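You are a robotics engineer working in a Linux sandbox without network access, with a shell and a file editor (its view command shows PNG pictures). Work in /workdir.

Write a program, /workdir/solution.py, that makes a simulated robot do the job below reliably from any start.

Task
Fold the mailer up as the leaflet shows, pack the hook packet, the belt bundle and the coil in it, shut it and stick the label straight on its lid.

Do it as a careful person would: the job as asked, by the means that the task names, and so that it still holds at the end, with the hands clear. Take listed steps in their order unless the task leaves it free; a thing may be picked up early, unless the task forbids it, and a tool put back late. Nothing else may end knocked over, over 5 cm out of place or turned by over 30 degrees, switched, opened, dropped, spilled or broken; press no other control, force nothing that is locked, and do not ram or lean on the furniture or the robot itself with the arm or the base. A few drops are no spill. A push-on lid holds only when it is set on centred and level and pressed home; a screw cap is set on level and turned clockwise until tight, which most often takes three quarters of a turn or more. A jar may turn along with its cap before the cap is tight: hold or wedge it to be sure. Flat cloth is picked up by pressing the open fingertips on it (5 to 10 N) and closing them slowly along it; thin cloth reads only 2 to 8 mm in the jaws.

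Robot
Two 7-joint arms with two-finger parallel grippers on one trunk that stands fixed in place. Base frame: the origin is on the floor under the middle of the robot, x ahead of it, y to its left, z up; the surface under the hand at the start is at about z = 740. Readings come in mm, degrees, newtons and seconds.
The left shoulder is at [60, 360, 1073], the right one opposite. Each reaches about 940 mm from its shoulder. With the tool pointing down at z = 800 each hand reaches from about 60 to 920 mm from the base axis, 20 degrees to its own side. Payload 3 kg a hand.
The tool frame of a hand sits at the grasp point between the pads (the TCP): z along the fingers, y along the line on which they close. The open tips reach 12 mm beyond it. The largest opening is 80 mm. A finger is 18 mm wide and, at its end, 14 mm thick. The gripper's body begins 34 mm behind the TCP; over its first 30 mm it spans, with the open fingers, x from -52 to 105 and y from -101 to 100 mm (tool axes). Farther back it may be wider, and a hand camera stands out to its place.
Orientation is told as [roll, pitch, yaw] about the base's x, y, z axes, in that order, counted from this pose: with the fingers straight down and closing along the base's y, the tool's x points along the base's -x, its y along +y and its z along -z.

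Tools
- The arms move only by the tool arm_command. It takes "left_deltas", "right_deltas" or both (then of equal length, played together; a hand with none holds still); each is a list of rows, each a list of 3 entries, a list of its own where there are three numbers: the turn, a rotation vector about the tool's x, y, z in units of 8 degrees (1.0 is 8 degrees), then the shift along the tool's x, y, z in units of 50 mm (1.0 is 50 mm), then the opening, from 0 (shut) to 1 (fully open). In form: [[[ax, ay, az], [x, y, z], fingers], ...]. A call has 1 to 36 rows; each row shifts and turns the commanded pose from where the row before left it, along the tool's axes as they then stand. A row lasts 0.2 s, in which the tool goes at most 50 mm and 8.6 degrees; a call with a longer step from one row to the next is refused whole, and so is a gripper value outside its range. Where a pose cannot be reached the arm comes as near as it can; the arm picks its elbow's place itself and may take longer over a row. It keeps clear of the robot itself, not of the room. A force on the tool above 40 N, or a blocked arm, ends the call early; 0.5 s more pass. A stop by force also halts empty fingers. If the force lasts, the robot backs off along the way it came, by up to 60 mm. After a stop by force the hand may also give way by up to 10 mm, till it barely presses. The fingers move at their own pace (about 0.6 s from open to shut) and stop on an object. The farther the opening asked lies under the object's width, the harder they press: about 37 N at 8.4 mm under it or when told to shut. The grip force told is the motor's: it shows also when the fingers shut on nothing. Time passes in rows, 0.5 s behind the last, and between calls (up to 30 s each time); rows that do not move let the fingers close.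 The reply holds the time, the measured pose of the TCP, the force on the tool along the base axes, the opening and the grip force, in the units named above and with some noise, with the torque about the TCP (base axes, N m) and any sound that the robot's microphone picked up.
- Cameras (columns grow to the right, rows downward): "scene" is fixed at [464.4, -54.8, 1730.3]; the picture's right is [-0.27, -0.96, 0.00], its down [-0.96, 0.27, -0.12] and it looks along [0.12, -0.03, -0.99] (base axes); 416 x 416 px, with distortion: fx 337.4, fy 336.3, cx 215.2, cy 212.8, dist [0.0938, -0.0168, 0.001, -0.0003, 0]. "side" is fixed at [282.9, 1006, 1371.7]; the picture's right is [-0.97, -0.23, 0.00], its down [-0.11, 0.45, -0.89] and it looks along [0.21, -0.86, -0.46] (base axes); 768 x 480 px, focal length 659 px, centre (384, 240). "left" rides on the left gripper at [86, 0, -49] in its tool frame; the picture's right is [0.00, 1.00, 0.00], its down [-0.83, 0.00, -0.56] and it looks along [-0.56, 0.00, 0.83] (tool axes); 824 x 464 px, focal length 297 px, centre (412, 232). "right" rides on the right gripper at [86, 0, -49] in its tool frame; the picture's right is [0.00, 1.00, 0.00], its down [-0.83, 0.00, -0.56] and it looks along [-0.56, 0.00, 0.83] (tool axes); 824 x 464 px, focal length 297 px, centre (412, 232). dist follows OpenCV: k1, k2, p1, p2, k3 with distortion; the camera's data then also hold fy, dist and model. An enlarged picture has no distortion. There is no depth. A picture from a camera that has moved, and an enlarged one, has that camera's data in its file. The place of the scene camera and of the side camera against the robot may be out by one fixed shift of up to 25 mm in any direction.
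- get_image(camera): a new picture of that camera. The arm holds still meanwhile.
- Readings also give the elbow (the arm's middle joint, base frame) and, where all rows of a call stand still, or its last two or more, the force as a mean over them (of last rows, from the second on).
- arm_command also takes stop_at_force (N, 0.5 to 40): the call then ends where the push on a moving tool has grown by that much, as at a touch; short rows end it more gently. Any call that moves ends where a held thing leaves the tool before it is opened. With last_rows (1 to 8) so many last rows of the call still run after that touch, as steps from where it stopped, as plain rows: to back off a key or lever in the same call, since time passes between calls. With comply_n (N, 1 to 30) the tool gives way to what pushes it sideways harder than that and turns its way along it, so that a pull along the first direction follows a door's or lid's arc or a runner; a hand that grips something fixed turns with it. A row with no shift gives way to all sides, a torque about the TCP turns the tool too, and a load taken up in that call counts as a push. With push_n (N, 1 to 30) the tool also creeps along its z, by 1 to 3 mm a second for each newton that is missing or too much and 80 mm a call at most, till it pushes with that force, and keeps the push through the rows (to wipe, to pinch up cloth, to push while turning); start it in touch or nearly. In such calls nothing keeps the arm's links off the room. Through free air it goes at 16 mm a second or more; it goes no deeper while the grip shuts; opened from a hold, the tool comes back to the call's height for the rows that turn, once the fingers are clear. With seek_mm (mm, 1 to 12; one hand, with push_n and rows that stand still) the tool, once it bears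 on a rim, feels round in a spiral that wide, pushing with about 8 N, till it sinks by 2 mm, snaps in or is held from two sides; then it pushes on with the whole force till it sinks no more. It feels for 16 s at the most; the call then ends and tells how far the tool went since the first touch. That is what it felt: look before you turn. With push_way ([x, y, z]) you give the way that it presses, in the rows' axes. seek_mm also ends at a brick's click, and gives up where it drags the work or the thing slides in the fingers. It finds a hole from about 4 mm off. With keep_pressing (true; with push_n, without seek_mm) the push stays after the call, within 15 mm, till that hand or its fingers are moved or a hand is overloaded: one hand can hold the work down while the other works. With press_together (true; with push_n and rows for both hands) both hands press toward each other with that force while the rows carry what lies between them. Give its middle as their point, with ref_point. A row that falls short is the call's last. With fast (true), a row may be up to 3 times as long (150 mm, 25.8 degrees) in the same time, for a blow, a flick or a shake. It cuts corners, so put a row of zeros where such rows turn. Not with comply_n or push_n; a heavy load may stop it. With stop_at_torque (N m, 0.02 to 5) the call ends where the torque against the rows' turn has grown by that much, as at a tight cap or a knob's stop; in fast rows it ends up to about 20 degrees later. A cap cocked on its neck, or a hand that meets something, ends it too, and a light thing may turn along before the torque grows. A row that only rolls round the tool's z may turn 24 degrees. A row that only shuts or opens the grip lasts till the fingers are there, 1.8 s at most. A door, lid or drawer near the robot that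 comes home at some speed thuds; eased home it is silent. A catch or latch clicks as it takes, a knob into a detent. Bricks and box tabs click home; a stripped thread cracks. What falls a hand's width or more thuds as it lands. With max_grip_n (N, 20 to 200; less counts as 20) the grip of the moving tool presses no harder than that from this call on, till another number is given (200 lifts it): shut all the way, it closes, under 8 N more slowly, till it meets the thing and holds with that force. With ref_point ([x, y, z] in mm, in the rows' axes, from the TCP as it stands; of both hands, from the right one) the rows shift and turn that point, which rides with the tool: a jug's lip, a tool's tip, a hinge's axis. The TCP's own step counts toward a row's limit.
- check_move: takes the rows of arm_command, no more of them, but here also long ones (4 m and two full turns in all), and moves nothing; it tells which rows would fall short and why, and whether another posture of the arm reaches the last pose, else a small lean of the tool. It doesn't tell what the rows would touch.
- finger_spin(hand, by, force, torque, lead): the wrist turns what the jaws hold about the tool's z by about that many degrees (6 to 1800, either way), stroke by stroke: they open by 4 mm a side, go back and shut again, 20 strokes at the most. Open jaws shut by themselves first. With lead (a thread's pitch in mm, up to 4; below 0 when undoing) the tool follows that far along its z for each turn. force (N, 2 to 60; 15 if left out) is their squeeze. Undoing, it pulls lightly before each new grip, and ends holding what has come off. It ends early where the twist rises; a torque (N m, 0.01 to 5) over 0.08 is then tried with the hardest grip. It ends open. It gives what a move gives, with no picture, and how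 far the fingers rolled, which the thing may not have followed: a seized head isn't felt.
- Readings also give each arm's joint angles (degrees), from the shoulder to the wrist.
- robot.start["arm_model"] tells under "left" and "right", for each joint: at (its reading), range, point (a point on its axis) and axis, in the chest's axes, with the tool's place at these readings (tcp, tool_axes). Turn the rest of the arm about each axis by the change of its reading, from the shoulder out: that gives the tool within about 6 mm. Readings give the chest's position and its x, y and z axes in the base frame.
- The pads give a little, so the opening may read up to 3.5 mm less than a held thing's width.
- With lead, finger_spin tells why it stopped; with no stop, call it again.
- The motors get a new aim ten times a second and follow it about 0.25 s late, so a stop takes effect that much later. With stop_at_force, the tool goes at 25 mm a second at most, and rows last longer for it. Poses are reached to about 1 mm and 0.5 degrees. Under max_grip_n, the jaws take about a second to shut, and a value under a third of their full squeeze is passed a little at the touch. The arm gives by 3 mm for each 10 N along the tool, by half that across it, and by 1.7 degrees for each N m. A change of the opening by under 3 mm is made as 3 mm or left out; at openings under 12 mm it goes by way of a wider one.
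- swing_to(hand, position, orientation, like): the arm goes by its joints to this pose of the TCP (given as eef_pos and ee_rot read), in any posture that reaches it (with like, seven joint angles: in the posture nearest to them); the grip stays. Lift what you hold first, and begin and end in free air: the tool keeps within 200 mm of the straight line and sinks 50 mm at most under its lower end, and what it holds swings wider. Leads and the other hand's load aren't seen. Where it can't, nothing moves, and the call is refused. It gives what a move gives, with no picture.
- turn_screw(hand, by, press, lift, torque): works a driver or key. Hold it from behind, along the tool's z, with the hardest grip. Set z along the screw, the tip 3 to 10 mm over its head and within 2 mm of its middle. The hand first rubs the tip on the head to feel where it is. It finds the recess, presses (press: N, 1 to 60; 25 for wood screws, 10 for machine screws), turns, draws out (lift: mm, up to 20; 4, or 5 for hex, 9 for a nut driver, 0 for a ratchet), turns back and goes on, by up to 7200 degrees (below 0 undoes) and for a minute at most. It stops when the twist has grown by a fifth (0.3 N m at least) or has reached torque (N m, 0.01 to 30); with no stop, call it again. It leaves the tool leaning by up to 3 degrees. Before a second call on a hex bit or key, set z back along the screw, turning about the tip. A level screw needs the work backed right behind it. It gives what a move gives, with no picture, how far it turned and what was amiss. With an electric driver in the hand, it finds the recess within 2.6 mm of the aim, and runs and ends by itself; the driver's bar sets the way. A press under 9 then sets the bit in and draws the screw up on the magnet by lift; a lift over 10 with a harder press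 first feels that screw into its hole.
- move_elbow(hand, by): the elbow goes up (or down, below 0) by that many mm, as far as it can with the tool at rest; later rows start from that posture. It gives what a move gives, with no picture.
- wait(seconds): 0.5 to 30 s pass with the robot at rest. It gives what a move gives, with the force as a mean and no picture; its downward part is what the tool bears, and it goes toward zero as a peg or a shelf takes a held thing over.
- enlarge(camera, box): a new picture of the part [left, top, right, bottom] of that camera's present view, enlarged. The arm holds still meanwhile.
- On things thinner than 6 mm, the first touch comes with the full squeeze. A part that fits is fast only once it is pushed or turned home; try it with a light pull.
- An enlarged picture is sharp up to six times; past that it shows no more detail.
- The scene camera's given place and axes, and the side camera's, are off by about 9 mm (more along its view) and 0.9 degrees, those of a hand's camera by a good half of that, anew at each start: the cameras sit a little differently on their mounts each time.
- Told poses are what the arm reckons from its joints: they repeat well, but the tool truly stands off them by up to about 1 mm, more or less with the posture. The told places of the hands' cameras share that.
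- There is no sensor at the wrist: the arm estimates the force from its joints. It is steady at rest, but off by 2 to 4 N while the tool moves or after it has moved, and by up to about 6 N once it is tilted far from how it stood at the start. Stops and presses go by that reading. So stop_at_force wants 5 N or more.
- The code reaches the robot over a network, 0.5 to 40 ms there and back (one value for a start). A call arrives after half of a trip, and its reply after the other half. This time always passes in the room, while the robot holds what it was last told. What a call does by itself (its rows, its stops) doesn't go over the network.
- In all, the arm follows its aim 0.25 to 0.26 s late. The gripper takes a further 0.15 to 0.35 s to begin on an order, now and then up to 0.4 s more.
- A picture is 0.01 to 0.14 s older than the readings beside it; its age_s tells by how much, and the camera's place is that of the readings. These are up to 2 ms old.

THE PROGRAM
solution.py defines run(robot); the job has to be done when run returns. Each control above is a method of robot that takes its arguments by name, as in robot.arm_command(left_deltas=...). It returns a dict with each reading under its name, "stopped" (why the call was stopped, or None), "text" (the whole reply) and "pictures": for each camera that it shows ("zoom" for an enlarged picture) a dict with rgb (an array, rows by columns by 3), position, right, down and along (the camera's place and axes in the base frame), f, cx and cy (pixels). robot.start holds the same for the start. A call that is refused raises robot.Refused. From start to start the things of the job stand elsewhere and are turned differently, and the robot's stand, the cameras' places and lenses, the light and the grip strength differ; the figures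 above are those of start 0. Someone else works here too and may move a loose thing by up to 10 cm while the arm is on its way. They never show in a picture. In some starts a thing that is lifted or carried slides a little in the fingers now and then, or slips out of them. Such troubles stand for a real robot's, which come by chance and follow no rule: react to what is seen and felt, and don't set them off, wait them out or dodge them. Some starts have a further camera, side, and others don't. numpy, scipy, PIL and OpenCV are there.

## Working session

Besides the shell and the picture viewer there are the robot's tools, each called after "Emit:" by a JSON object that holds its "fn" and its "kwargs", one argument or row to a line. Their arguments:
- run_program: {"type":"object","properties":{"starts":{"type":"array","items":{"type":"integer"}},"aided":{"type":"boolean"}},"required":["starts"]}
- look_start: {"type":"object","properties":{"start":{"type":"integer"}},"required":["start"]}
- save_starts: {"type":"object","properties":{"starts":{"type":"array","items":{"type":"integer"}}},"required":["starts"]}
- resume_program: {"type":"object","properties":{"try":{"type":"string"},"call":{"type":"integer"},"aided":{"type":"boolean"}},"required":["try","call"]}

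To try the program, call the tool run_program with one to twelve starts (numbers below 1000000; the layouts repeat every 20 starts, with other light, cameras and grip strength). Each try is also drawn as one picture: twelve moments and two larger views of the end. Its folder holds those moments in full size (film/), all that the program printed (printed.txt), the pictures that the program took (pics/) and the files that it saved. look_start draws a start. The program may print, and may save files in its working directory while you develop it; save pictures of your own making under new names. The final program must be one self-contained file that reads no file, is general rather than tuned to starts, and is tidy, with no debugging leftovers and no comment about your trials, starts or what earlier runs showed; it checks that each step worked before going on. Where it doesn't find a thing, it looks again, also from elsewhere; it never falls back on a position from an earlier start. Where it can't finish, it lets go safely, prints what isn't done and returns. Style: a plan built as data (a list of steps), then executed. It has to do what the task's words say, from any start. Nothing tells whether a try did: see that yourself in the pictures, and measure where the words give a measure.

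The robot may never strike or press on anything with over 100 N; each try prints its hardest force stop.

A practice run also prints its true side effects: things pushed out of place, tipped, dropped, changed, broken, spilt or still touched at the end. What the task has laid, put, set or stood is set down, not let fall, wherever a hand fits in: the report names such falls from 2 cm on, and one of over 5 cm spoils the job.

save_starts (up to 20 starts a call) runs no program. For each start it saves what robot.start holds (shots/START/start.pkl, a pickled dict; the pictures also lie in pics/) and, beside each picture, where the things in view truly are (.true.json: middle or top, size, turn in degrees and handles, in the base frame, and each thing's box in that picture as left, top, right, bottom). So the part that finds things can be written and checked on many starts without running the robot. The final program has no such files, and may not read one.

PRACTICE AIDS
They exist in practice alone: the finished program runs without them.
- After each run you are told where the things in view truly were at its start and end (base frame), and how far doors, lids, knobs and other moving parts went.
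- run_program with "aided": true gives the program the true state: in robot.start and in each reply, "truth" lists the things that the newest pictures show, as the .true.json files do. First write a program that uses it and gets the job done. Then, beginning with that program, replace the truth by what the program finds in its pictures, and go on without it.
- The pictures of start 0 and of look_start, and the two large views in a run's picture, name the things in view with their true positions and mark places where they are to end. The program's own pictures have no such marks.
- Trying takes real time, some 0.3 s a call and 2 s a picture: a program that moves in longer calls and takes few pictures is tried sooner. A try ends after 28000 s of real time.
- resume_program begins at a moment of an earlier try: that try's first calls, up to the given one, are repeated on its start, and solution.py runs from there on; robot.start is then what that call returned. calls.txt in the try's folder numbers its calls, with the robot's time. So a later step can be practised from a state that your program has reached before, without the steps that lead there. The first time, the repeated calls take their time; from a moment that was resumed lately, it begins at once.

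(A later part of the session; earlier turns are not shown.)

```bash
cd /workdir; cat src/c_vision.py
```

```text
# ---------------------------------------------------------------- pictures

CELL = 2.5           # of the maps of the bench, in mm
GRID = np.stack(np.meshgrid(np.arange(150, 1050, CELL), np.arange(-750, 750, CELL), indexing="ij"), axis=-1)
SMALL = 3            # outlines are compared in pictures shrunk by this much


def box_points(*spans):
    return np.stack(np.meshgrid(*[np.linspace(low, high, 4) for low, high in spans]), axis=-1).reshape(-1, 3)


def hand_parts(gap):
    """The fingers, body and camera of a hand as clouds of points in its tool frame."""
    finger = [box_points((-10, 10), (gap / 2 - 1, gap / 2 + 15), (-7, 13)),
              box_points((-11, 11), (gap / 2 + 2, gap / 2 + 27), (-36, -5))]
    return finger + [part * [1, -1, 1] for part in finger] + [
        box_points((-32, 32), (-103, 103), (-102, -34)),
        box_points((-55, 55), (-55, 55), (-300, -45)),
        box_points((60, 106), (-16, 16), (-130, -35))]


class View:
    """A picture from a hand's camera, balanced so that the bench is white."""

    def __init__(self, picture, side, cast, mount, robot_parts):
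        self.side, self.focal, self.centre = side, picture["f"], np.array([picture["cx"], picture["cy"]]) - 0.5
        axes = np.column_stack([picture[name] for name in ("right", "down", "along")])
        self.told = Frame(np.array(picture["position"], float), Rotation.from_matrix(axes).as_matrix())
        self.remount(mount)
        rgb = np.asarray(picture["rgb"], np.float32) / cast
        if "dist" in picture:
            lens = np.array([[self.focal, 0, self.centre[0]], [0, picture["fy"], self.centre[1]], [0, 0, 1]])
            rgb = cv2.undistort(rgb, lens, np.array(picture["dist"]), None, np.where(np.diag([0, 1, 0]), self.focal, lens))
        smooth = cv2.GaussianBlur(rgb, (0, 0), 1.0)
        self.chroma = smooth / (smooth.sum(axis=-1, keepdims=True) + 1e-3) - 1 / 3
        white = np.percentile(smooth.mean(axis=-1)[norm(self.chroma) < 0.04], 80)
        self.rgb = (rgb / white).astype(np.float32)
        self.level = (smooth.mean(axis=-1) / white).astype(np.float32)
        self.clear = 1 - self.covered(robot_parts, 1)

    def remount(self, mount):
        """Corrects the camera's place by a shift and a rotation vector in its own axes."""
        self.frame = Frame(self.told.point(mount[:3]), self.told.axes @ turn(mount[3:]))

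    def project(self, points):
        local = self.frame.local(points)
        return self.centre + self.focal * local[..., :2] / np.maximum(local[..., 2:], 1.0)

    def hull(self, points):
        """The outline in the picture of what lies ahead of the camera of a convex cloud."""
        points = points[self.frame.local(points)[:, 2] > 15]
        return cv2.convexHull(self.project(points).astype(np.float32))[:, 0] if len(points) > 2 else np.empty((0, 2))

    def covered(self, clouds, shrink):
        mask = np.zeros(np.array(self.level.shape) // shrink, np.uint8)
        for hull in filter(len, map(self.hull, clouds)):
            cv2.fillConvexPoly(mask, np.round(((hull + 0.5) / shrink - 0.5) * 16).astype(np.int32), 1, shift=4)
        return mask

    def shows(self, colour):
        """Which pixels have this colour."""
        hue = np.array(colour) - 1 / 3
        share = self.chroma @ hue / (hue @ hue)
        astray = norm(self.chroma - share[..., None] * hue) / norm(hue)
        return (share > 0.55) & (share < 2.0) & (astray < 0.4 * share) & (self.level > 0.12)

    def shows_bench(self):
        return (norm(self.chroma) < 0.04) & (self.level > 0.55)

    def tint(self, colour):
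        """How much of this colour each pixel holds; what is grey holds none."""
        hue = np.array(colour) - 1 / 3
        return (self.rgb @ (hue / (hue @ hue) / 2)).astype(np.float32)

    def sample(self, image, pixels):
        """The picture's values at these pixels; not a number outside it and where the robot is in the way."""
        image = np.where(self.clear, image, np.nan).astype(np.float32)
        return cv2.remap(image, pixels.astype(np.float32), None, cv2.INTER_LINEAR, borderValue=np.nan)

    def from_above(self, image, z):
        """The picture as a map of the level z."""
        return self.sample(image, self.project(np.insert(GRID, 2, z, axis=-1)))


def merged(maps):
    """The mean of several maps where any of them has a value."""
    count = np.isfinite(maps).sum(axis=0)
    return np.where(count > 0, np.nansum(maps, axis=0) / np.maximum(count, 1), np.nan).astype(np.float32)


def best_match(evidence, weights, yaws):
    """Slides and turns a pattern of (outline, weight) over a map; gives x, y, yaw and the mean agreement."""
    half = int(max(norm(np.array(outline)).max() for outline, _ in weights) / CELL) + 1
    best = (-np.inf,)
    for yaw in yaws:
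        pattern = np.zeros((2 * half + 1, 2 * half + 1), np.float32)
        for outline, weight in weights:
            cells = np.array(outline) @ about_z(yaw)[:2, :2].T / CELL + half
            cv2.fillPoly(pattern, [np.round(cells[:, ::-1]).astype(np.int32)], weight)
        score = cv2.filter2D(np.nan_to_num(evidence), -1, pattern, borderType=cv2.BORDER_CONSTANT) / abs(pattern).sum()
        cell = np.unravel_index(score.argmax(), score.shape)
        best = max(best, (score[cell], *GRID[cell], yaw))
    return (*best[1:], best[0])


# ---------------------------------------------------------------- fitting outlines

def silhouette(view, body, slabs):
    """The rim points that lie on the body's outline in a view: their numbers, pixels and outward normals."""
    pixels = view.project(body.rim_points(slabs))
    ahead = view.project(body.rim_points(slabs, 1.0)) - pixels
    across = ahead[:, ::-1] * [1, -1] / np.maximum(norm(ahead), 1e-6)[:, None]
    normals = np.stack([across, -across])
    probes = pixels + np.multiply.outer([0.1, 2.0, 4.0], normals)
    free = np.ones(probes.shape[:-1], bool)
    for corners, slab in zip(body.corners, slabs):
        hull = view.hull(slab.point(corners))
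        if len(hull) > 2:
            outward = (np.roll(hull, -1, axis=0) - hull)[:, ::-1] * [1, -1]
            free &= (probes @ outward.T > (hull * outward).sum(axis=1)).any(axis=-1)
    way, numbers = np.nonzero(free.all(axis=0))
    return numbers, pixels[numbers], normals[way, numbers]


def find_edges(view, signal, pixels, normals, reach):
    """How far along each normal the signal falls off; gives that, which points could be seen, and which had an edge."""
    steps = np.arange(-reach - 2, reach + 2.1, 0.5)
    profile = view.sample(signal, pixels[:, None] + steps[:, None] * normals[:, None])
    seen = np.isfinite(profile).all(axis=1)
    profile = np.nan_to_num(profile)
    inside, outside, steps = profile[:, :-6], profile[:, 6:], steps[3:-3]
    fall, rows = inside - outside, np.arange(len(pixels))
    at = 1 + np.argmax((fall * (outside < 0.6 * inside) / (1 + 0.5 * (steps / reach) ** 2))[:, 1:-1], axis=1)
    before, peak, after = (fall[rows, at + k] for k in (-1, 0, 1))
    offset = steps[at] + 0.5 * np.clip((after - before) / np.maximum(4 * peak - 2 * before - 2 * after, 1e-6), -1, 1)
    return offset, seen, seen & (peak > 0.17) & (outside[rows, at] < 0.6 * inside[rows, at])


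def fit_edges(views, signals, body, place, start, spread, reaches=(8, 4, 2.5)):
    """Adjusts values until the body's outline lies on the edges in the views.

    place(values) gives the body's slabs, and spread how far each value is likely to be from its start.
    Gives the values and the share of the visible outline that lies on an edge."""
    values = start = np.array(start, float)
    for reach in reaches:
        slabs, targets, visible = place(values), [], 0
        for view, signal in zip(views, signals):
            numbers, pixels, normals = silhouette(view, body, slabs)
            if len(numbers):
                offset, seen, found = find_edges(view, signal, pixels, normals, reach)
                visible += seen.sum()
                targets.append((view, numbers[found], normals[found], ((pixels * normals).sum(axis=1) + offset)[found]))

        def misses(trial):
            points = body.rim_points(place(trial))
            return np.concatenate([(view.project(points[numbers]) * normals).sum(axis=1) - line
                                   for view, numbers, normals, line in targets] + [(trial - start) / spread])

        values = least_squares(misses, values, loss="soft_l1", f_scale=reach / 8, x_scale=spread, max_nfev=15).x
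    return values, (abs(misses(values)[:-len(values)]) < 1.5).sum() / max(visible, 30)


def fit_areas(views, colour, body, place, start, spread):
    """Searches value by value for the outline that covers most of the colour and least else."""
    evidence = [cv2.resize(np.float32((2 * view.shows(colour) - 1) * view.clear), None, fx=1 / SMALL, fy=1 / SMALL,
                           interpolation=cv2.INTER_AREA) for view in views]

    def score(trial):
        clouds = [slab.point(corners) for corners, slab in zip(body.corners, place(trial))]
        masks = [view.covered(clouds, SMALL) for view in views]
        return (sum((mask * shown[:len(mask), :mask.shape[1]]).sum() for mask, shown in zip(masks, evidence))
                - 8 * (((trial - start) / spread) ** 2).sum())

    values = start = np.array(start, float)
    for scale in (1.0, 0.5, 0.25, 0.12):
        for step in np.diag(np.array(spread) * scale):
            values = max((values + k * step for k in (0, -1, 1, -2, 2)), key=score)
    return values


# ---------------------------------------------------------------- finding things

class Eyes:
    """Takes pictures with the hands' cameras and finds things in them."""

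    def __init__(self, arms, bench):
        self.arms, self.bench = arms, bench
        self.mount = {side: np.zeros(6) for side in HANDS}
        self.cast = {}

    def level(self, x, y, yaw, height=0.0):
        return Frame.level(x, y, self.bench + height, yaw)

    def view(self, side, box=None):
        picture = self.arms.picture(HANDS[side], box)
        if side not in self.cast:
            rgb = np.asarray(picture["rgb"], np.float32).reshape(-1, 3)
            pale = (rgb.sum(axis=1) > np.median(rgb.sum(axis=1))) & (rgb.min(axis=1) > 0.72 * rgb.max(axis=1))
            self.cast[side] = np.median(rgb[pale], axis=0)
        parts = [Frame(*self.arms.pose(hand)).point(part) for hand in HANDS
                 for part in hand_parts(self.arms.width(hand))[:4 if hand == side else None]]
        return View(picture, side, self.cast[side], self.mount[side], parts)

    def blank(self, views):
        """The flat blank, wherever it lies."""
        card = merged([view.from_above(view.shows(CARD_COLOUR), self.bench + CARD) for view in views])
        outlines = [(outline, 1.0) for *_, outline in PANELS.values()]
        x, y, yaw, agreement = best_match(2 * card - 1, outlines, range(-180, 180, 4))
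        return Mailer(self.level(x, y, yaw)) if agreement > 0.6 else None

    def calibrate(self, views, blank):
        """Learns how the cameras sit on their mounts from the flat blank, seen from several sides."""
        def place(values):
            self.mount = {-1: values[3:9], 1: values[9:]}
            for view in views:
                view.remount(self.mount[view.side])
            return Mailer(self.level(*values[:3])).slabs()

        start = [*blank.frame.origin[:2], blank.frame.yaw, *self.mount[-1], *self.mount[1]]
        values, share = fit_edges(views, [view.tint(CARD_COLOUR) for view in views], BLANK, place, start,
                                  [20, 20, 5] + [3, 3, 3, 0.4, 0.4, 0.4] * 2, (16, 10, 6, 4, 2.5, 2.5))
        place(values)
        return Mailer(self.level(*values[:3])) if share > 0.7 else None

    def mailer(self, views, guess, doubts, shift=6.0):
        """The mailer near a guess, with the creases in doubts free by about so many degrees; and how well it fits."""
        def state(values):
            return Mailer(self.level(*values[:3]), {**guess.folds, **dict(zip(doubts, values[3:]))})

        def place(values):
            return state(values).slabs()

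        start = [*guess.frame.origin[:2], guess.frame.yaw, *[guess.folds.get(crease, 0.0) for crease in doubts]]
        spread = [shift, shift, shift / 3, *doubts.values()]
        values = fit_areas(views, CARD_COLOUR, BLANK, place, start, spread)
        values, share = fit_edges(views, [view.tint(CARD_COLOUR) for view in views], BLANK, place, values, spread)
        return state(values), share

    def item(self, views, item, floor=0.0):
        """The frame under the middle of an item, its first axis along the item's length; None if it is not seen."""
        z, found = self.bench + floor + ITEM_HEIGHT / 2, []
        for view in views:
            colour = view.from_above(view.shows(item.colour), z)
            ground = view.from_above(view.shows_bench() | view.shows(CARD_COLOUR), z)
            joined = cv2.morphologyEx(np.uint8(colour > 0.5), cv2.MORPH_CLOSE, np.ones((11, 11), np.uint8))
            for blob in cv2.findContours(joined, cv2.RETR_EXTERNAL, cv2.CHAIN_APPROX_NONE)[0]:
                (column, row), sides, angle = cv2.minAreaRect(blob)
                middle = GRID[0, 0] + CELL * np.array([row, column])
                ring = abs(norm(GRID - middle) - 0.5 * item.length - 25) < CELL
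                misfit = norm(CELL * np.sort(sides) - [item.width, item.length])
                if misfit < 24 and np.nansum(ground[ring]) > 0.5 * ring.sum():
                    found.append((misfit, *middle, (90 if sides[0] > sides[1] else 0) - angle))
        if not found:
            return None
        values, share = fit_edges(views, [view.tint(item.colour) for view in views], item.body,
                                  lambda trial: [self.level(*trial, floor)], min(found)[1:], [8, 8, 15], (6, 4, 2.5))
        return self.level(*values, floor) if share > 0.3 else None

    def label(self, views, front):
        """The frame of the label on its feeder, the second axis pointing away from its free end."""
        light = merged([view.from_above(view.level, self.bench + LABEL_HEIGHT) for view in views])
        evidence = np.where(GRID[..., 0] > front, np.clip((light - 0.6) / 0.25, -1, 1), 0).astype(np.float32)
        pattern = [(both_halves([(52, -12), (52, 85)]), -0.6), (rectangle(30, 45), 1.0)]
        *start, agreement = best_match(evidence, pattern, range(-180, 180, 5))
        values, share = fit_edges(views, [view.level - 0.3 for view in views], LABEL,
                                  lambda trial: [self.level(*trial, LABEL_HEIGHT)], start, [8, 8, 6], (6, 4, 2.5))
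        return self.level(*values, LABEL_HEIGHT) if agreement > 0.55 and share > 0.35 else None

    def front_edge(self, views):
        """The x of the bench's edge toward the robot."""
        bench = merged([view.from_above(view.shows_bench() | view.shows(CARD_COLOUR), self.bench) for view in views])
        profile = np.nan_to_num(merged(bench.T[abs(GRID[0, :, 1]) < 250]))
        gain = np.cumsum(profile - 0.5)
        return GRID[np.argmin(gain[:len(gain) // 2]), 0, 0] + CELL / 2

    def back_limit(self, views, blank):
        """The x at which the leaflet's foot begins, told by the brown of its drawings."""
        brown = np.uint8(np.any([view.from_above(view.shows(CARD_COLOUR), self.bench) > 0.5 for view in views], axis=0))
        for corners, slab in zip(BLANK.corners, blank.slabs()):
            cells = (slab.point(corners)[:, :2] - GRID[0, 0]) / CELL
            hull = cv2.convexHull(np.round(cells[:, ::-1]).astype(np.int32))
            cv2.polylines(cv2.fillConvexPoly(brown, hull, 0), [hull], True, 0, 7)
        drawn = cv2.morphologyEx(brown, cv2.MORPH_OPEN, np.ones((5, 5), np.uint8)) > 0
        return np.min(GRID[drawn & (GRID[..., 0] > 600), 0], initial=GRID[-1, 0, 0]) - 30
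```

```bash
cd /workdir; for f in dev/e2.py dev/e3.py dev/e4.py dev/e5.py dev/e6.py dev/lib2.py; do echo "#### $f"; cat $f; done
```

```text
#### dev/e2.py
def prise(a,F):
    stop=lambda d,z: F.way((-106,222+d,z),tool(-90,6,-90),0,at=(9,0,TIP))
    def P(first,second,rows=1):
        (x1,z1),(x2,z2)=first,second
        axes=about_z(-np.degrees(np.arctan((x2-x1)/44)))@about_y(-np.degrees(np.arctan((z2-z1)/44)))@tool(-90)
        return F.way((0,-122+(x1+x2)/2,(z1+z2)/2),axes,30,at=(-9,0,TIP),rows=rows)
    def arc(t,push,rows=3):
        x,z=176*(1-np.cos(np.radians(t)))+push,176*np.sin(np.radians(t))-15
        return P((x-8,z),(x,z),rows)
    a.travel({R:[P((-9,110),(-17,110))],L:[stop(8,110)]})
    a.travel({R:[P((-7,4),(-15,4))],L:[stop(8,4)]}); joints(a)
    a.work({R:[P((-5,-.3),(-13,-.3),5)],L:[stop(6,-1)]})
    a.work({R:[P((3,-.3),(-5,-.3),5)],L:[stop(-3,-1)]}); st(a,'touch',0,F)
    for q in [P((4,21),(-4,21),3),P((4,21),(-4,6),2),P((4.5,21),(4.5,6),2),P((-4,21),(4.5,6),2)]:
        a.work({R:[q]}); st(a,'step',R,F)
    for t in (12,20,30,40,50,60,70,78):
        a.work({R:[arc(t,np.interp(t,[12,30,60],[4,5,3]))]}); st(a,t,0,F)
    a.wait(7); st(a,'held',0,F); joints(a)
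    for t in (65,55,47,40): a.work({R:[arc(t,0)]}); st(a,t,R,F)
    a.travel({R:[arc(40,-40),P((0,200),(0,200))],L:[stop(8,5),stop(8,130)]}); st(a,'rest')
    zoom(a,'side','a',F.point((0,60,60)),200)
#### dev/e3.py
def frontwall(a,F):
    A=lambda G,t,gap,back=0,rows=1: G.way(*pinch('front',(40,-106),90,0,{'front':t}),gap,at=(0,0,TIP+back),rows=rows)
    a.travel({L:[F.way((-260,100,200),tool(-110),60)],R:[F.way((50,-80,200),tool(0),60)]})
    a.travel({R:[A(F,42,60,80)]}); a.travel({R:[A(F,42,60)]})
    a.work({R:[A(F,42,20,rows=3),A(F,42,0,rows=5)]}); st(a,'pinch',R)
    D=Frame(F.origin-[0,0,2],F.axes)
    for ts in ((60,75,90),(105,118),(128,)): a.work({R:[A(D,t,0,rows=3) for t in ts]}); st(a,ts[-1],R,F)
    a.wait(9); a.work({R:[A(F,t,0,rows=2) for t in (110,95,80)]}); st(a,'80',R,F)
def backwall(a,F):
    A=lambda G,t,gap,back=0,rows=1: G.way(*pinch('front',(40,-106),90,0,{'front':t}),gap,at=(0,0,TIP+back),rows=rows)
    def B(G,b,l,w,gap,back=0,rows=1,bias=0):
        p,ax=pinch(('wing',L),(-129,185),-25,-115,{'back':b,'lid':l,('wing',L):w})
        return G.way(p-bias*np.array([0,*ray(b)]),ax,gap,at=(0,0,TIP+back),rows=rows)
    G=F.turned(about_y(12),np.array([175,0,0])); H=Frame(G.origin-[0,0,8],G.axes)
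    a.travel({R:[A(G,80,0,rows=6)],L:[B(H,0,0,20,80,90)]}); st(a,'rolled',R,F)
    a.travel({L:[B(H,0,0,20,80)]}); a.work({L:[B(H,0,0,20,20,rows=3),B(H,0,0,20,0,rows=5)]}); st(a,'pinch',0,F)
    P=F.turned(about_x(18),np.array([0,-54,0]))
    a.work({L:[B(P,0,0,25,0,rows=8)],R:[A(P,80,0)]}); st(a,'pitched',0,F)
    a.work({R:[A(P,80,40,rows=4)]}); a.travel({R:[A(P,80,40,60),F.way((215,0,110),tool(0),66),F.way((215,0,50),tool(0),66)]})
    a.work({R:[F.way((215,0,6),tool(0),66,rows=8)],L:[B(Frame(F.point((0,4,0)),F.axes),30,0,25,0,rows=8)]}); st(a,'down',0,F)
    a.work({R:[F.way((215,0,-3),tool(0),rows=4)]}); a.press(R,28); st(a,'held',0,F)
    bias=1
    for qs in ([(45,0,12),(60,-3,0),(75,-3,0),(90,-12,0)],[(110,-30,0)],[(122,-42,0)],[(131,-51,0)],[(137,-56,0)],[(139,-58,0)]):
        a.work({L:[B(F,*q,0,rows=3,bias=bias) for q in qs]}); b=qs[-1][0]
        e=(F.local(a.pose(L)[0])-F.local(a.aim[L][0]))@np.array([0,*ray(b)])-1
        if b<=90: bias-=e
        else: F=Frame(F.point((0,np.clip(e/ray(b)[0],-6,6),0)),F.axes)
        st(a,(b,round(float(e),1),int(F.origin[0])),L)
    zoom(a,'side','b',F.point((0,30,80)),200)
    a.wait(10)
    a.work({L:[B(F,*q,0,rows=2) for q in [(120,-50,0),(100,-40,0),(84,-30,0)]]})
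    a.work({L:[B(F,84,-30,0,30,rows=4)]}); a.travel({L:[B(F,84,-30,0,30,60),F.way((-230,-20,220),tool(180),60)]}); 
    a.travel({R:[F.way((215,0,40),tool(0),66),F.way((230,-50,200),tool(-90),0)]}); st(a,'free')
#### dev/e4.py
def holder(F,s,t=90,gap=0,back=0,rows=1,lean=15,u=70):
    # hand s pinches the front wall near its own end
    c=90-90*s
    return F.way(*pinch('front',(s*u,-102),90+s*lean,c+s*lean,{'front':t}),gap,at=(0,0,TIP+back),rows=rows)
def ear(F,s,e,phi,wall,rows=2,out=0,up=0,back=0):
    # e=-1 front, +1 back
    lean=np.interp(phi,[-25,0,45,110],[38,33,20,5]) if e>0 else 0
    axes=about_y(s*np.interp(phi,[60,120],[0,4]))@tool(-90,lean,-90)
    z=np.interp(phi,[30,110],[40,35]) if e>0 else 36
    r=np.interp(phi,[0,60,90,120],[37,33,35,31]); cx=np.interp(phi,[75,105],[9,-9])
    p=panel_point(('back ear' if e>0 else 'front ear',s),(s*(100+r),e*(54+z),-1.5),{'front':wall,'back':wall,('back ear',s):phi,('front ear',s):phi})
    centre=p+axes[:,1]*np.sign(axes[0,1])*s*14+axes[:,0]*(-e*cx)+[s*out,0,up]
    return F.way(centre,axes,0,at=(0,0,TIP+back),rows=rows)
def oneear(a,F,s,e):
    wall=90 if e<0 else 79
    E=lambda phi,**k: ear(F,s,e,phi,wall,**k)
    p0=-16 if e<0 else 15; a.travel({s:[E(p0,out=30,up=70),E(p0,out=25)]}); a.work({s:[E(p0)]}); st(a,'in',s)
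    for ps in ((30,60,80,100),(120,140,158 if e<0 else 154)):
        a.work({s:[E(p) for p in ps]}); st(a,'ear%d'%ps[-1],s)
    a.wait(6)
    a.travel({s:[E(p,rows=1) for p in (130,105)]+[E(105,out=45)]}); st(a,'rest',s)
def lead(F,s,u,z,lean,gap,rows=2):
    # place of the inner finger's leading corner
    axes=about_y(s*lean)@tool(-90)
    return F.way((s*u,-3,z),axes,gap,at=(0,-s*np.sign(axes[0,1])*(gap/2+14),TIP),rows=rows)
def sidewall(a,F,s):
    D=Frame(F.origin-[0,0,8],F.axes); G=F.turned(about_y(-s*12),np.array([-s*155,0,0]))
    P=lambda *q,**k: lead(F,s,*q,**k)
    a.travel({s:[P(270,130,20,70)]}); a.work({-s:[holder(G,-s,rows=6)]}); st(a,'rolled',-s)
    a.travel({s:[P(262,60,20,70)]}); a.work({s:[P(231,60,20,70,rows=3)]}); st(a,'under',s)
    a.work({s:[P(211,63,20,70)],-s:[holder(D,-s,rows=8)]}); st(a,'back',0)
    for qs in ([(188,88,18),(158,106,13)],[(125,116,8),(98,118,4)],[(72,110,0),(54,90,0),(48,70,0)],[(48,55,0)]):
        a.work({s:[P(*q,70,rows=3) for q in qs]}); st(a,qs[-1],s)
def hook(F,s,u,v,gap,z=20,rows=1):
    return F.way((s*u,v-gap/2,z),tool(90+90*s,50,90-90*s),gap,rows=rows)
def hookear(a,F,s):
    H=lambda *q,**k: hook(F,s,*q,**k)
    a.travel({s:[H(200,95,70,110),H(185,95,70,40),H(133,95,70)]}); joints(a)
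    a.work({s:[H(133,56,70,rows=3),H(127,38,50,rows=3),H(116,24,30,rows=3),Way(rows=5)]}); st(a,'hooked',s)
    a.travel({s:[H(135,45,30),H(185,45,30,60),H(200,30,30,120)]}); st(a,'let go')
def nudge(a,F,s):
    H=lambda *q,**k: hook(F,s,*q,**k)
    a.travel({s:[H(200,20,70,170),H(200,135,70,110),H(139,135,70,103)]})
    a.work({s:[H(139,90,70,103,rows=3),H(139,62,70,103,rows=4)]}); st(a,'nudge',s)
    a.travel({s:[H(139,110,70,103),H(200,110,70,120),H(200,20,70,170)]}); st(a,'nudged',s)
def squeeze(a,F,s):
    P=lambda *q,**k: lead(F,s,*q,**k)
    for u,z,g in [(48,42,55),(56,33,42),(70,29,24),(81,29,9.6),(81,25,9.6),(81,22,9.6),(81,20,9.6)]:
        for _ in range(3):
            r=a.send({s:[P(u,z,0,g,rows=3),Way(rows=2)]})
            if not r: break
            print(r[:70])
        st(a,(u,z,g),s)
    a.work({s:[P(70,22,0,30,rows=4)]}); st(a,'open',s); a.travel({s:[P(70,140,0,30),P(200,160,0,30)]}); st(a,'off',s)
def sidego(a,s,tag,w,**k):
    r=a.send({s:[w,Way(rows=2)]},**k); T=truth(a); g=[T['mailer %s '%HANDS[s]+n]['now'] for n in ('outer wall','wall top','inner wall') if 'mailer %s '%HANDS[s]+n in T]
    foot=np.round([103+69*np.cos(np.radians(g[0]))+7*np.cos(np.radians(g[0]+g[1]))+71*np.cos(np.radians(sum(g))),1.5+69*np.sin(np.radians(g[0]))+7*np.sin(np.radians(g[0]+g[1]))+70*np.sin(np.radians(sum(g)))],1) if len(g)==3 else None
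    print(tag,(r or '')[:30],a.read(s,'contact_force').round().astype(int).tolist(),a.width(s),a.read(s,'gripper_force'),g,foot,T['mailer']['centre'][1],extra(a) or '')
def lock(a,F,s):
    P=lambda *q,**k: lead(F,s,*q,**k)
    Q=lambda z,g,rows=3: F.way((s*99.7,-3,z),tool(-90),g,rows=rows)
    go=lambda *q,**k: sidego(a,s,*q,**k)
    go('55',P(48,42,0,55,rows=3)); go('42',P(56,33,0,42,rows=3)); go('24',P(70,29,0,24,rows=3))
    a.work({-s:[holder(F,-s,u=70,gap=20,rows=4)]})
    go('close',Q(31,7,5))
    for z in (20,13): go(z,Q(z,7,5))
    go('open',Q(13,20)); a.travel({s:[Q(100,20)]}); st(a,'locked',s)
def grabfront(a,F,s,u=70):
    D=Frame(F.origin-[0,0,8],F.axes)
    a.travel({s:[holder(F,s,gap=40,back=90,u=u),holder(F,s,gap=40,u=u)]}); a.work({s:[holder(F,s,gap=0,u=u,rows=6),holder(D,s,u=u,rows=4)]}); st(a,'holding',s)
#### dev/e5.py
def pack(a,F,name,u):
    t=truth(a)[name] if name in truth(a) else ITEMS[name]
    w=min(t['size'][:2]); T=Frame.level(*t['centre'][:2],740.4,F.yaw)
    if u==0: T=Frame.level(*t['centre'][:2],740.4,F.yaw+wrap(t['yaw']-90-F.yaw,180))
    h=4 if u else 7; C=tool(-90 if u>0 else 180 if u else 90); via=F.way((-280,-10,130),tool(-90))
    a.travel({L:[via,T.way((-30,0,130),C,w+20),T.way((0,0,60),C),T.way((0,0,h),C)]})
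    a.work({L:[Way(gap=0,rows=5)]}); st(a,name,L)
    s=np.sign(u); A=about_y(-s*15)@tool(-90); z=17 if u else 28
    a.travel({L:[T.way((0,0,60),C),T.way((-60,0,115),C),via,F.way((u*.6,0,115),A),F.way((u*.8,2,70),A),F.way((u,2,z),A)]}); st(a,'in',L,F)
    a.work({L:[Way(gap=w+6,rows=4)]}); print(truth(a).get(name))
    if u:
        a.work({L:[F.way((u+s*3,2,z+1),A,w-8,rows=4),F.way((u-s*2,2,z+4),A,w+4,rows=3)]}); print(truth(a).get(name))
    a.travel({L:[F.way((u*.8,2,70),A),F.way((u*.6,2,130),A)]}); st(a,'out',L); print(truth(a).get(name))
def panel(F,name,folds):
    r,t=folded(name,folds); return Frame(F.point(t),F.axes@r)
def wingway(G,s,u,n,gap,al=70,rows=2,v=184):
    # n: outer face of the front finger over the lid's middle
    x,z=np.array([*ray(-90+s*(90-al)),0]),np.array([*ray(-90-s*al),0]); ax=np.column_stack([x,np.cross(z,x),z])
    return G.way((s*u,v,1.5+n-14-gap/2),ax,gap,rows=rows)
def wing(a,F,s,lid=-28):
    G=panel(F,'lid',{'back':90,'lid':lid}); W=lambda *q,**k: wingway(G,s,*q,**k)
    a.travel({s:[F.way((s*190,70,230),tool(90-90*s),0),W(150,-22,0,30,v=250),W(130,-22,0,35)]}); st(a,'behind',s); joints(a)
    for q in [(130,20,0,35),(124,48,0,40),(110,60,0,50),(100,58,50,60),(80,54,46),(66,50,40),(62,34,17)]:
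        r=a.send({s:[W(*q,rows=4)]}); st(a,(q,(r or '')[:20]),s)
    a.wait(6); a.work({s:[W(62,55,50,rows=4)]}); a.travel({s:[W(105,70,70,60),W(135,70,70,35,v=240),F.way((s*190,50,260),tool(90-90*s),70)]}); st(a,'off',s)
def sidehold(F,s,gap=0,back=0,rows=1,down=0): return F.way((s*99.7,-27,54-down),tool(-90,32,-90),gap,at=(0,0,TIP+back),rows=rows)
def grabside(a,F,s):
    a.travel({s:[sidehold(F,s,40,80),sidehold(F,s,40)]}); a.work({s:[sidehold(F,s,0,rows=6),sidehold(F,s,rows=4,down=7)]}); st(a,'holding',s)
def flap(a,F,s,lid=-33):
    A=lambda l,f,gap,back=0,rows=1: F.way(*pinch('flap',(s*52,270),-90,90-90*s,{'back':90,'lid':l,'flap':f}),gap,at=(0,0,TIP+back),rows=rows)
    a.travel({s:[F.way((s*120,100,290),tool(90-90*s),70),A(lid,0,70,60),A(lid,0,70)]}); a.work({s:[A(lid,0,0,rows=6)]}); st(a,'flap',s)
    for q in [(-42,35),(-45,70),(-45,100)]: a.work({s:[A(*q,0,rows=3)]}); st(a,q,s,F)
    joints(a); a.wait(3); a.work({s:[A(-38,58,0,rows=3),A(-38,58,30,rows=4)]}); a.travel({s:[A(-38,58,30,50)]}); st(a,'off',s)
def fork(F,s,l,f,gap,hand=None,off=0,rows=3,r=35,u=52):
    # inner corner of the front finger on the flap; hand: lean toward the robot
    p=panel_point('flap',(s*u,228+r,-1.5-off),{'back':90,'lid':l,'flap':f}); ax=tool(90-90*s,l-30 if hand is None else hand,-90)
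    return F.way(p,ax,gap,at=(0,-np.sign(ax[1,1])*gap/2,TIP),rows=rows)
def heel(F,s,l,gap,hand,rows=3,r=35,u=52):
    # inner corner of the rear finger on the lid
    p=panel_point('lid',(s*u,228-r,-1.5),{'back':90,'lid':l}); ax=tool(90-90*s,hand,-90)
    return F.way(p,ax,gap,at=(0,np.sign(ax[1,1])*gap/2,TIP),rows=rows)
def shut(a,F,s):
    K=lambda *q,**k: fork(F,s,*q,**k)
    a.travel({s:[F.way((s*52,130,290),tool(90-90*s,-20,-90),55),K(-38,55,55,-32,30,rows=1)]}); st(a,'behind',s)
    for q in [(-33,57),(-22,70),(-12,88),(-5,105),(-2,120)]: a.work({s:[K(*q,55,-32)]}); st(a,q,s)
    a.work({s:[K(-2,120,38,rows=4)]}); st(a,'caught',s)
    a.work({-s:[sidehold(F,-s,40,rows=4)]}); a.travel({-s:[sidehold(F,-s,40,60),F.way((-s*260,-140,200),tool(-90),40)]}); st(a,'free',s)
    zoom(a,'side','v',F.point((0,30,100)),130)
    for l in (15,30,42,49,54,60,66): a.work({s:[K(l,120,38)]}); st(a,l,s,F)
    a.work({s:[heel(F,s,66,48,24,rows=4)]}); a.work({s:[heel(F,s,69,78,8,rows=4)]}); st(a,'opened',s)
    for l in (78,86,92,95): a.work({s:[heel(F,s,l,78,0)]}); st(a,l,s,F)
    a.wait(10); a.travel({s:[F.way((s*52,-55,160),tool(90-90*s),78)]}); st(a,'shut',s)

HOME={-1:[6.8,-12.1,4.7,139.7,1.3,52.3,10.7],1:[10.2,-14.9,9.3,139.6,2.8,55.1,18.0]}
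def home(a,s,w):
    rot=Rotation.from_matrix(w.axes@TOOL_DOWN).as_euler('xyz',degrees=True)
    a.note(a.robot.swing_to(hand=HANDS[s],position=w.point.tolist(),orientation=rot.tolist(),like=HOME[s])); a.aim[s]=a.pose(s); print('%.1f'%a.last['time'],extra(a)); joints(a)
#### dev/e6.py
def lab(a,tag):
    t=truth(a).get('label'); m=truth(a).get('mailer'); print('%.1f'%a.last['time'],tag,a.read(R,'contact_force').round(1).tolist(),a.width(R),t and [t['centre'],t['yaw'],t['tilt'],t['foot_top_z']],m and m['centre'][:2],extra(a) or '')
def rear(T,v,z,lean,gap,rows=2,u=0,up=0):
    ax=tool(0,lean,-90)
    return T.way((u,v,z),ax,gap,at=(0,-np.sign(ax[1,1])*gap/2,TIP-up),rows=rows)
def peel(a,T,lean=22):
    P=lambda *q,**k: rear(T,*q,**k)
    a.travel({R:[P(-70,100,lean,40,up=14),P(-54,0,lean,40,up=14)]}); joints(a); lab(a,'before')
    arc=lambda t,r=22.5: (-21.4-r*np.cos(np.radians(t)),r*np.sin(np.radians(t)))
    a.work({R:[P(*arc(t),lean,40,up=14) for t in (0,20,40)]}); lab(a,'lifting'); zoom(a,'side','b',T.point((0,-20,0)),60)
    a.work({R:[P(*arc(60),lean,40,up=14),P(-28,25,lean,40,up=14)]}); lab(a,'lifted'); zoom(a,'side','c',T.point((0,-20,0)),60)
    a.work({R:[P(-28,25,lean,g,up=14) for g in (30,20,10,0)]+[Way(rows=3)]}); lab(a,'pinched'); zoom(a,'side','d',T.point((0,-20,0)),60)
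    a.work({R:[P(-15,45,lean,0,up=14,rows=4),P(-5,70,lean,0,up=14,rows=4),P(-10,130,lean,0,up=14,rows=6)]}); lab(a,'peeled'); zoom(a,'side','e',T.point((0,0,80)),70)
def lay(a,F,free=76):
    P=lambda d,h,gap=0,rows=3: rear(F,46.5-d*free/78,72+h,45,gap,rows,u=20)
    a.travel({R:[P(53,110)]}); joints(a); lab(a,'over'); zoom(a,'side','f',F.point((20,0,140)),70)
    for q in [(53,60),(57,53),(62,47),(66,40),(70,29),(72.6,20),(74.8,12)]:
        a.work({R:[P(*q)]}); lab(a,q)
        if q[1] in (40,12): zoom(a,'side','g%d'%q[1],F.point((20,0,90)),60)
    a.work({R:[P(74.8,13,g,2) for g in (6,12,20)]+[Way(rows=3)]}); lab(a,'open'); zoom(a,'side','h',F.point((20,0,90)),60)
    a.work({R:[P(110,13,20,8)]}); lab(a,'back'); zoom(a,'side','i',F.point((20,0,90)),60)
    a.travel({R:[P(130,80,20)]}); lab(a,'away')
#### dev/lib2.py
import json
from PIL import Image
START=0; QUIET=True
L,R=-1,1
def project(c,P):
    P=np.asarray(P,float)-c['position']; z=P@c['along']; x=P@c['right']/z; y=P@c['down']/z
    if 'dist' in c:
        k1,k2,p1,p2,k3=c['dist']; r=x*x+y*y; k=1+k1*r+k2*r*r+k3*r**3
        x,y=x*k+2*p1*x*y+p2*(r+2*x*x), y*k+p1*(r+2*y*y)+2*p2*x*y
    return np.stack([c['cx']+c['f']*x,c['cy']+c.get('fy',c['f'])*y],-1)
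def zoom(a,cam,name,P,r):
    c={k:(np.array(v) if isinstance(v,list) else v) for k,v in json.load(open('/workdir/shots/%d/pics/000_%s.json'%(START,cam))).items()}
    q=project(c,P); d=r*c['f']/np.dot(P-c['position'],c['along']); W,H=(416,416) if cam=='scene' else (768,480)
    k=W/H
    Image.fromarray(a.picture(cam,[max(0,q[0]-d*k),max(0,q[1]-d),min(W,q[0]+d*k),min(H,q[1]+d)])['rgb']).save(name+'.png')
def snap(a,cam,name): Image.fromarray(a.picture(cam)['rgb']).save(name+'.png')
def truth(a): return {t['name']:t for t in a.last.get('truth',[]) or []}
def trueF(a):
    T=truth(a); m=T['mailer']; yaw=m['yaw']
    ys=[heading(t['axis']) for n,t in T.items() if 'axis' in t and n.split()[-2:] in (['outer','wall'],['front','wall'],['back','wall'])]
    if ys: yaw=yaw+np.mean([np.clip(wrap(y-yaw,90),-.5,.5) for y in ys])
    return Frame.level(m['centre'][0],m['centre'][1],740.4,yaw)
def st(a,tag='',side=None,F=None):
    T=truth(a); m=T.get('mailer',{}); o='%5.1f %s'%(a.last['time'],tag)
    for s in ([] if side is None else [side] if side else [L,R]):
        o+=' F%s w%.1f'%(np.round(a.read(s,'contact_force')).astype(int).tolist(),a.width(s))
        if F: o+=' tip%s err%s'%(F.local(a.tip(s)).round(1).tolist(),(F.local(a.pose(s)[0])-F.local(a.aim[s][0])).round(1).tolist())
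    for n,t in T.items():
        if n.endswith('back ear') and abs(t['now'])<8 and 'mailer back wall' not in T and m and not m.get('tilt',0)>1:
            q=about_z(m['yaw']).T@(np.array(t['centre'])-m['centre']); o+=' BW~%.0f'%heading([q[1]-54,t['centre'][2]-741.9]); break
    snd=[l for l in a.last['text'].split('\n') if 'ound' in l or 'icrophone' in l or 'heard' in l or 'click' in l]
    print(o,'>',[int(x) for x in m.get('centre',[])],m.get('yaw'),m.get('tilt') or '',' '.join('%s=%.0f'%(''.join(w[0] for w in n.split()[1:]) if n!='mailer lid' else 'lid',t['now']) for n,t in sorted(T.items()) if 'now' in t and abs(t['now'])>1.5 and not (QUIET and abs(t['now']-90)<6 and 'lid' not in n and 'flap' not in n)),*snd)
def hold(a,s,F,pt,T,g,n=28):
    a.travel({s:[F.way((*pt,110),T,g),F.way((*pt,7),T)]}); a.work({s:[F.way((*pt,-3),T,rows=3)]}); a.press(s,n)
def run(robot):
    try: exp(Arms(robot))
    except Failed as f: print('FAILED',f)

def check(a,paths):
    rows=a.poses(paths); aim=dict(a.aim); d={}
    for side in rows:
        d[HANDS[side]+'_deltas']=l=[]; rr=rows[side]; k=max(1,-(-len(rr)//34))
        for p,ax,g in rr[k-1::k]+[rr[-1]]:
            b,ba=aim[side]; l.append([(turn_of(ba.T@ax)/8).tolist(),(ba.T@(p-b)/50).tolist(),g/80]); aim[side]=(p,ax)
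    print('CHECK',a.robot.check_move(**d)['text'][:500])
def joints(a): print('   J',[a.read(s,'joint angles').round().astype(int).tolist() for s in HANDS])
def hzoom(a,s,name,P,r):
    p,ax=a.pose(s); c=dict(position=p+ax@[86,0,-49],right=ax@[0,1,0],down=ax@[-.83,0,-.56],along=ax@[-.56,0,.83],f=297,cx=412,cy=232)
    q=project(c,P); d=r*297/np.dot(P-c['position'],c['along']); k=824/464
    pic=a.picture(HANDS[s],[max(0,q[0]-d*k),max(0,q[1]-d),min(824,q[0]+d*k),min(464,q[1]+d)]); Image.fromarray(pic['rgb']).save(name+'.png')
    import pickle; pickle.dump(pic,open(name+'.pkl','wb'))
def extra(a): return [l for l in a.last['text'].split('\n') if not l.startswith(('left','right','chest','time','stops'))]
```

```bash
cd /workdir; for f in dev/rec.py dev/fake.py dev/vis.py dev/ik.py dev/coll.py dev/off.sh dev/mk.sh dev/tile.py src/b_tmp.py; do echo "#### $f"; cat $f; done; ls runs | tail -50; ls runs/070_start0; 
```

```text
#### dev/rec.py
import pickle,os,time,sys
from PIL import Image
class Rec:
    """dev proxy: counts calls, keeps truth, saves pictures"""
    def __init__(self,robot,first=0):
        self.r=robot; self.start=robot.start; self.Refused=robot.Refused; self.n=first; self.tag='start'; self.truth={}; self.pics=0; self.last=dict(robot.start); self.keep(robot.start)
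    def keep(self,reply):
        self.last.update(reply)
        for t in reply.get('truth') or []: self.truth[t['name']]=dict(t,at=self.last['time'])
    def __getattr__(self,name):
        f=getattr(self.r,name)
        def call(**k):
            self.n+=1; reply=f(**k); self.keep(reply)
            if name in('get_image','enlarge'):
                self.pics+=1; os.makedirs('v',exist_ok=True)
                pic=list(reply['pictures'].values())[0]
                pickle.dump(dict(pic=pic,camera=k['camera'],tag=self.tag,truth=dict(self.truth),last={k:v for k,v in self.last.items() if k not in('pictures','arm_model','truth')}),open('v/%04d_%s.pkl'%(self.n,self.tag.replace(' ','_')),'wb'))
            return reply
        return call
#### dev/fake.py
"""kinematic stand-in: python3 dev/fake.py [start] runs solution.py without the simulator"""
import pickle,sys,runpy,os,numpy as np
from scipy.spatial.transform import Rotation as Ro
D=np.diag([-1.,1,-1])
class Fake:
    FAKE=True
    class Refused(Exception): pass
    def __init__(s,n):
        s.start=pickle.load(open('/workdir/shots/%d/start.pkl'%n,'rb')); s.s={k:v for k,v in s.start.items() if k not in('pictures','arm_model')}; s.log=[]
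    def reply(s,dt): s.s['time']+=dt; return dict(s.s,text='heard: click, click',stopped=None)
    def pose(s,h): return np.array(s.s[h+'_eef_pos'],float),Ro.from_euler('xyz',s.s[h+'_ee_rot'],degrees=True).as_matrix()@D
    def arm_command(s,**k):
        for h in('left','right'):
            rows=k.get(h+'_deltas')
            if not rows: continue
            assert len(rows)<=36; p,A=s.pose(h); n=len(rows)
            for r,t,g in rows:
                assert np.linalg.norm(t)<=1.0001 and np.linalg.norm(r)<=8.6/8,(r,t)
                p=p+A@np.array(t)*50; A=A@Ro.from_rotvec(np.array(r)*8,degrees=True).as_matrix()
            s.s[h+'_eef_pos']=p; s.s[h+'_ee_rot']=Ro.from_matrix(A@D).as_euler('xyz',degrees=True); s.s[h+'_width']=g*80
        return s.reply(n*.2+.5)
    def swing_to(s,hand,position,orientation,like=None): s.s[hand+'_eef_pos']=position; s.s[hand+'_ee_rot']=orientation; return s.reply(2.6)
    def wait(s,seconds): return s.reply(seconds)
    def check_move(s,**k): return dict(text='ok')
    def get_image(s,camera): return dict(text='',stopped=None,pictures={camera:s.start['pictures'][camera]})
    def enlarge(s,camera,box): return dict(text='',stopped=None,pictures={'zoom':s.start['pictures'][camera]})
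if __name__=='__main__':
    os.makedirs('/tmp/fake',exist_ok=True); os.chdir('/tmp/fake')
    runpy.run_path('/workdir/solution.py')['run'](Fake(int(sys.argv[1]) if sys.argv[1:] else 0))
#### dev/vis.py
import pickle,glob,time
from PIL import Image
class FA(Arms):
    def __init__(s): s.last={}
    def picture(s,camera,box=None): return s.pic
def loadview(E,f):
    d=pickle.load(open(f,'rb')); E.arms.last=d['last']; E.arms.pic=d['pic']; v=E.view(-1 if d['camera']=='left' else 1); v.truth=d['truth']; v.raw=d['pic']['rgb']; return v
def draw(v,body,slabs,im=None,k=2):
    im=cv2.resize(v.raw,None,fx=k,fy=k,interpolation=cv2.INTER_CUBIC) if im is None else im
    for p in silhouette(v,body,slabs)[1]: cv2.circle(im,tuple(np.round((p+.5)*k-.5).astype(int).tolist()),1,(255,0,255),-1)
    return im
def off(F,t,period=360): return np.round([*(F.origin[:2]-t['centre'][:2]),wrap(F.yaw-t['yaw'],period)],1).tolist() if F else None
#### dev/ik.py
import pickle,json
def load(n):
    d=pickle.load(open('/workdir/shots/%d/start.pkl'%n,'rb')); T={}
    import glob
    for f in glob.glob('/workdir/shots/%d/pics/*.true.json'%n):
        j=json.load(open(f)); j=j if isinstance(j,list) else j.get('things',j)
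        for t in j: T[t['name']]=t
    return d,T
def fk(m,q,chest,full=False):
    Rr=np.eye(3); t=np.zeros(3); P=[];A=[]
    for p,ax,d in zip(np.array(m['point']),np.array(m['axis']),np.array(q)-m['at']):
        P.append(Rr@p+t+chest); A.append(Rr@ax)
        r=turn(ax/norm(ax)*d); t=t+Rr@(p-r@p); Rr=Rr@r
    out=(Rr@m['tcp']+t+chest, Rr@np.array(m['tool_axes']).T)
    return out+(np.array(P),np.array(A)) if full else out
def ik(m,chest,w,q0,margin=4,it=60):
    lo,hi=np.array(m['range']).T; q=np.array(q0,float)
    for _ in range(it):
        p,ax,P,A=fk(m,q,chest,True); e=np.r_[w.point-p,np.radians(turn_of(w.axes@ax.T))*300]
        if norm(e)<.3: return q
        J=np.c_[np.cross(A,p-P),A*300].T; free=np.ones(7)
        for _ in range(2):
            Jf=J*free; d=np.degrees(Jf.T@np.linalg.solve(Jf@Jf.T+100*np.eye(6),e))
            free=free*~(((q<=lo+margin)&(d<0))|((q>=hi-margin)&(d>0)))
        q=np.clip(q+d*min(1,20/abs(d).max()) if abs(d).max()>0 else q,lo+margin,hi-margin)
    return None
#### dev/coll.py
# offline clearance check: exec after a_motion+b_model
def _box(x0,x1,y0,y1,z0,z1,d=3.):
    g=np.stack(np.meshgrid(*[np.linspace(a,b,max(2,int(abs(b-a)/d)+1)) for a,b in((x0,x1),(y0,y1),(z0,z1))],indexing='ij'),-1)
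    m=np.zeros(g.shape[:3],bool); m[[0,-1]]=m[:,[0,-1]]=m[:,:,[0,-1]]=True
    return g[m]
_fin=np.vstack([_box(-9,9,0,14,-6,12,1.5)]+[_box(-9.5,9.5,0,np.interp(-z,[6,24],[14,26]),z,z,1.5) for z in np.arange(-34,-6,1.5)])
_th=np.radians(np.arange(0,360,5))
_fix={'body':_box(-31,31,-101,101,-100,-34),'block':_box(-50,-24,-18,18,-100,-45),'cam':_box(70,105,-14,14,-75,-36),
 'wrist':np.vstack([np.c_[48*np.cos(_th),48*np.sin(_th),0*_th+z] for z in np.arange(-260,-100,4)])}
def hand(w,gap):
    P=dict(_fix); P['f+']=_fin+[0,gap/2,0]; P['f-']=(_fin+[0,gap/2,0])*[1,-1,1]
    return {k:p@w.axes.T+w.point for k,p in P.items()}
def pdist(panel,folds,P):
    Rm,sh=folded(panel,folds); q=(P-sh)@Rm; o=np.array(PANELS[panel][3],float); e=np.roll(o,-1,0)-o
    keep=np.all((q[:,:2]>o.min(0)-25)&(q[:,:2]<o.max(0)+25),1)&(abs(q[:,2])<25); q=q[keep]
    if not len(q): return 25
    d=q[:,None,:2]-o; t=np.clip((d*e).sum(-1)/(e*e).sum(-1),0,1); dd=norm(d-t[...,None]*e).min(1)
    cr=((o[:,1]>q[:,None,1])!=(np.roll(o,-1,0)[:,1]>q[:,None,1]))&(d[...,0]<d[...,1]*e[:,0]/np.where(e[:,1]==0,1e-9,e[:,1]))
    ins=cr.sum(1)%2==1; h=np.maximum(abs(q[:,2]-1.5)-1.5,0)
    return np.where(ins,np.where(h==0,-np.minimum(dd,30),h),np.hypot(dd,h)).min()
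def clear(w,gap,folds,F=None,lim=8,other=None):
    out=[]; H=hand(w,gap)
    for k,P in H.items():
        if P[:,2].min()-(F.origin[2] if F and F.origin[2]>100 else 0)<lim: out.append('%s/table %.0f'%(k,P[:,2].min()))
        Q=F.local(P) if F else P
        for p in PANELS:
            d=pdist(p,folds,Q)
            if d<lim: out.append('%s/%s %.0f'%(k,p if isinstance(p,str) else p[0].replace(' ','')+'LR'[p[1]>0],d))
    if other:
        from scipy.spatial import cKDTree
        out.append('hands %.0f'%cKDTree(np.vstack(list(hand(*other).values()))).query(np.vstack(list(H.values()))[::3])[0].min())
    return ', '.join(out)
O=Frame.level(0,0,0,0); L,R=-1,1
#### dev/off.sh
#!/bin/bash
cd /workdir; cat src/a_motion.py src/b_model.py dev/coll.py "$@" - > /tmp/off.py; python3 /tmp/off.py
#### dev/mk.sh
#!/bin/bash
# usage: mk.sh lib...  (experiment on stdin)
cd /workdir; cat "$@" - > solution.py; python3 -c "import ast;ast.parse(open('solution.py').read())"
#### dev/tile.py
import sys,glob,numpy as np
from PIL import Image
# tile.py cols width names... (names inside the newest run, or paths)
import os
run=os.environ.get('RUN') or sorted(glob.glob('/workdir/runs/*'),key=os.path.getmtime)[-1]
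cols=int(sys.argv[1]); w=int(sys.argv[2]); fs=[]
for n in sys.argv[3:]:
    fs+= sorted(glob.glob(n)) if n.startswith('/') else sorted(glob.glob(f'{run}/{n}.png'))
from PIL import ImageDraw
ims=[]
for f in fs:
    i=Image.open(f).convert('RGB'); i=i.resize((w,int(i.height*w/i.width)),Image.LANCZOS); ImageDraw.Draw(i).text((3,3),os.path.basename(f)[:-4],fill=(255,0,0)); ims.append(i)
rows=[ims[i:i+cols] for i in range(0,len(ims),cols)]
H=[max(i.height for i in r) for r in rows]
o=Image.new('RGB',(cols*w,sum(H)))
for k,r in enumerate(rows):
    for j,i in enumerate(r): o.paste(i,(j*w,sum(H[:k])))
o.save('/workdir/dev/t.png'); print(run,len(fs),o.size)
#### src/b_tmp.py

def prise_way(F, hinge, out, camera, angle, heel, gap, sink):
    """Hand across a flat panel: the inner finger's heel stands `heel` mm outside the crease; the hand leans by `angle`."""
    axes = tool(camera, angle, out + 180)
    inward = np.sign(axes[:2, 1] @ -ray(out))
    return F.way([*(np.asarray(hinge) + ray(out) * heel), 3 - sink], axes, gap, at=(0, inward * (gap / 2 + 14), TIP))
def prise(a,s,F,hinge,out,camera,w,top=38,sink=4):
    g=w-14
    P=lambda ang,gap,sk: prise_way(F,hinge,out,camera,ang,-1,gap,sk)
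    a.travel({s:[P(-2.5,g+8,-100),P(-2.5,g+8,-6)]})
    a.work({s:[replace(P(-2.5,g+8,0),rows=2),replace(P(-2.5,g+8,2),rows=2)]}); st(a,'down',s,F)
    a.work({s:[replace(P(-2.5,g+k,2),rows=2) for k in (4.5,1,-2.5)]}); st(a,'close',s,F); print(a.read(s,'gripper_force'))
    a.work({s:[replace(P(-2.5,g-2.5,sink),rows=2)]}); st(a,'press',s,F); print(a.read(s,'gripper_force'))
    a.work({s:[replace(P(-2.5,g-6,sink),rows=4)]}); st(a,'squeeze',s,F); print(a.read(s,'gripper_force'))
    for t in (5,15,25,top):
        a.work({s:[replace(P(t,g-6,sink),rows=3)]}); st(a,t,s,F)
    a.wait(4); st(a,'held',s,F); print(a.read(s,'gripper_force'))
    a.work({s:[replace(P(top*.6,g-6,sink),rows=3)]}); st(a,'back',s,F)
    a.work({s:[replace(P(top*.6,g+12,0),rows=4),P(top*.6,g+12,-60)]}); st(a,'free',s,F)
027_start0
028_start0
029_start0
030_start0
031_start0
032_start0
033_start0
034_start0
035_start0
036_start0
037_start0
038_start0
039_start0
040_start0
041_start0
042_start0
043_start0
044_start0
045_start0
046_start0
047_start0
048_start0
049_start0
050_start0
051_start0
052_start0
053_start0
054_start0
055_start0
056_start0
057_start0
058_start0
059_start0
060_start0
061_start0
062_start0
063_start0
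064_start0
065_start0
066_start0
067_start0
068_start0
069_start0
070_start0
071_start13
071_start2
071_start9
072_start13
072_start2
072_start8
a.png
b.png
c32.png
c40.png
c48.png
c60.png
calls.txt
d.png
e.png
f.png
film
film.png
pics
printed.txt
solution.py
```

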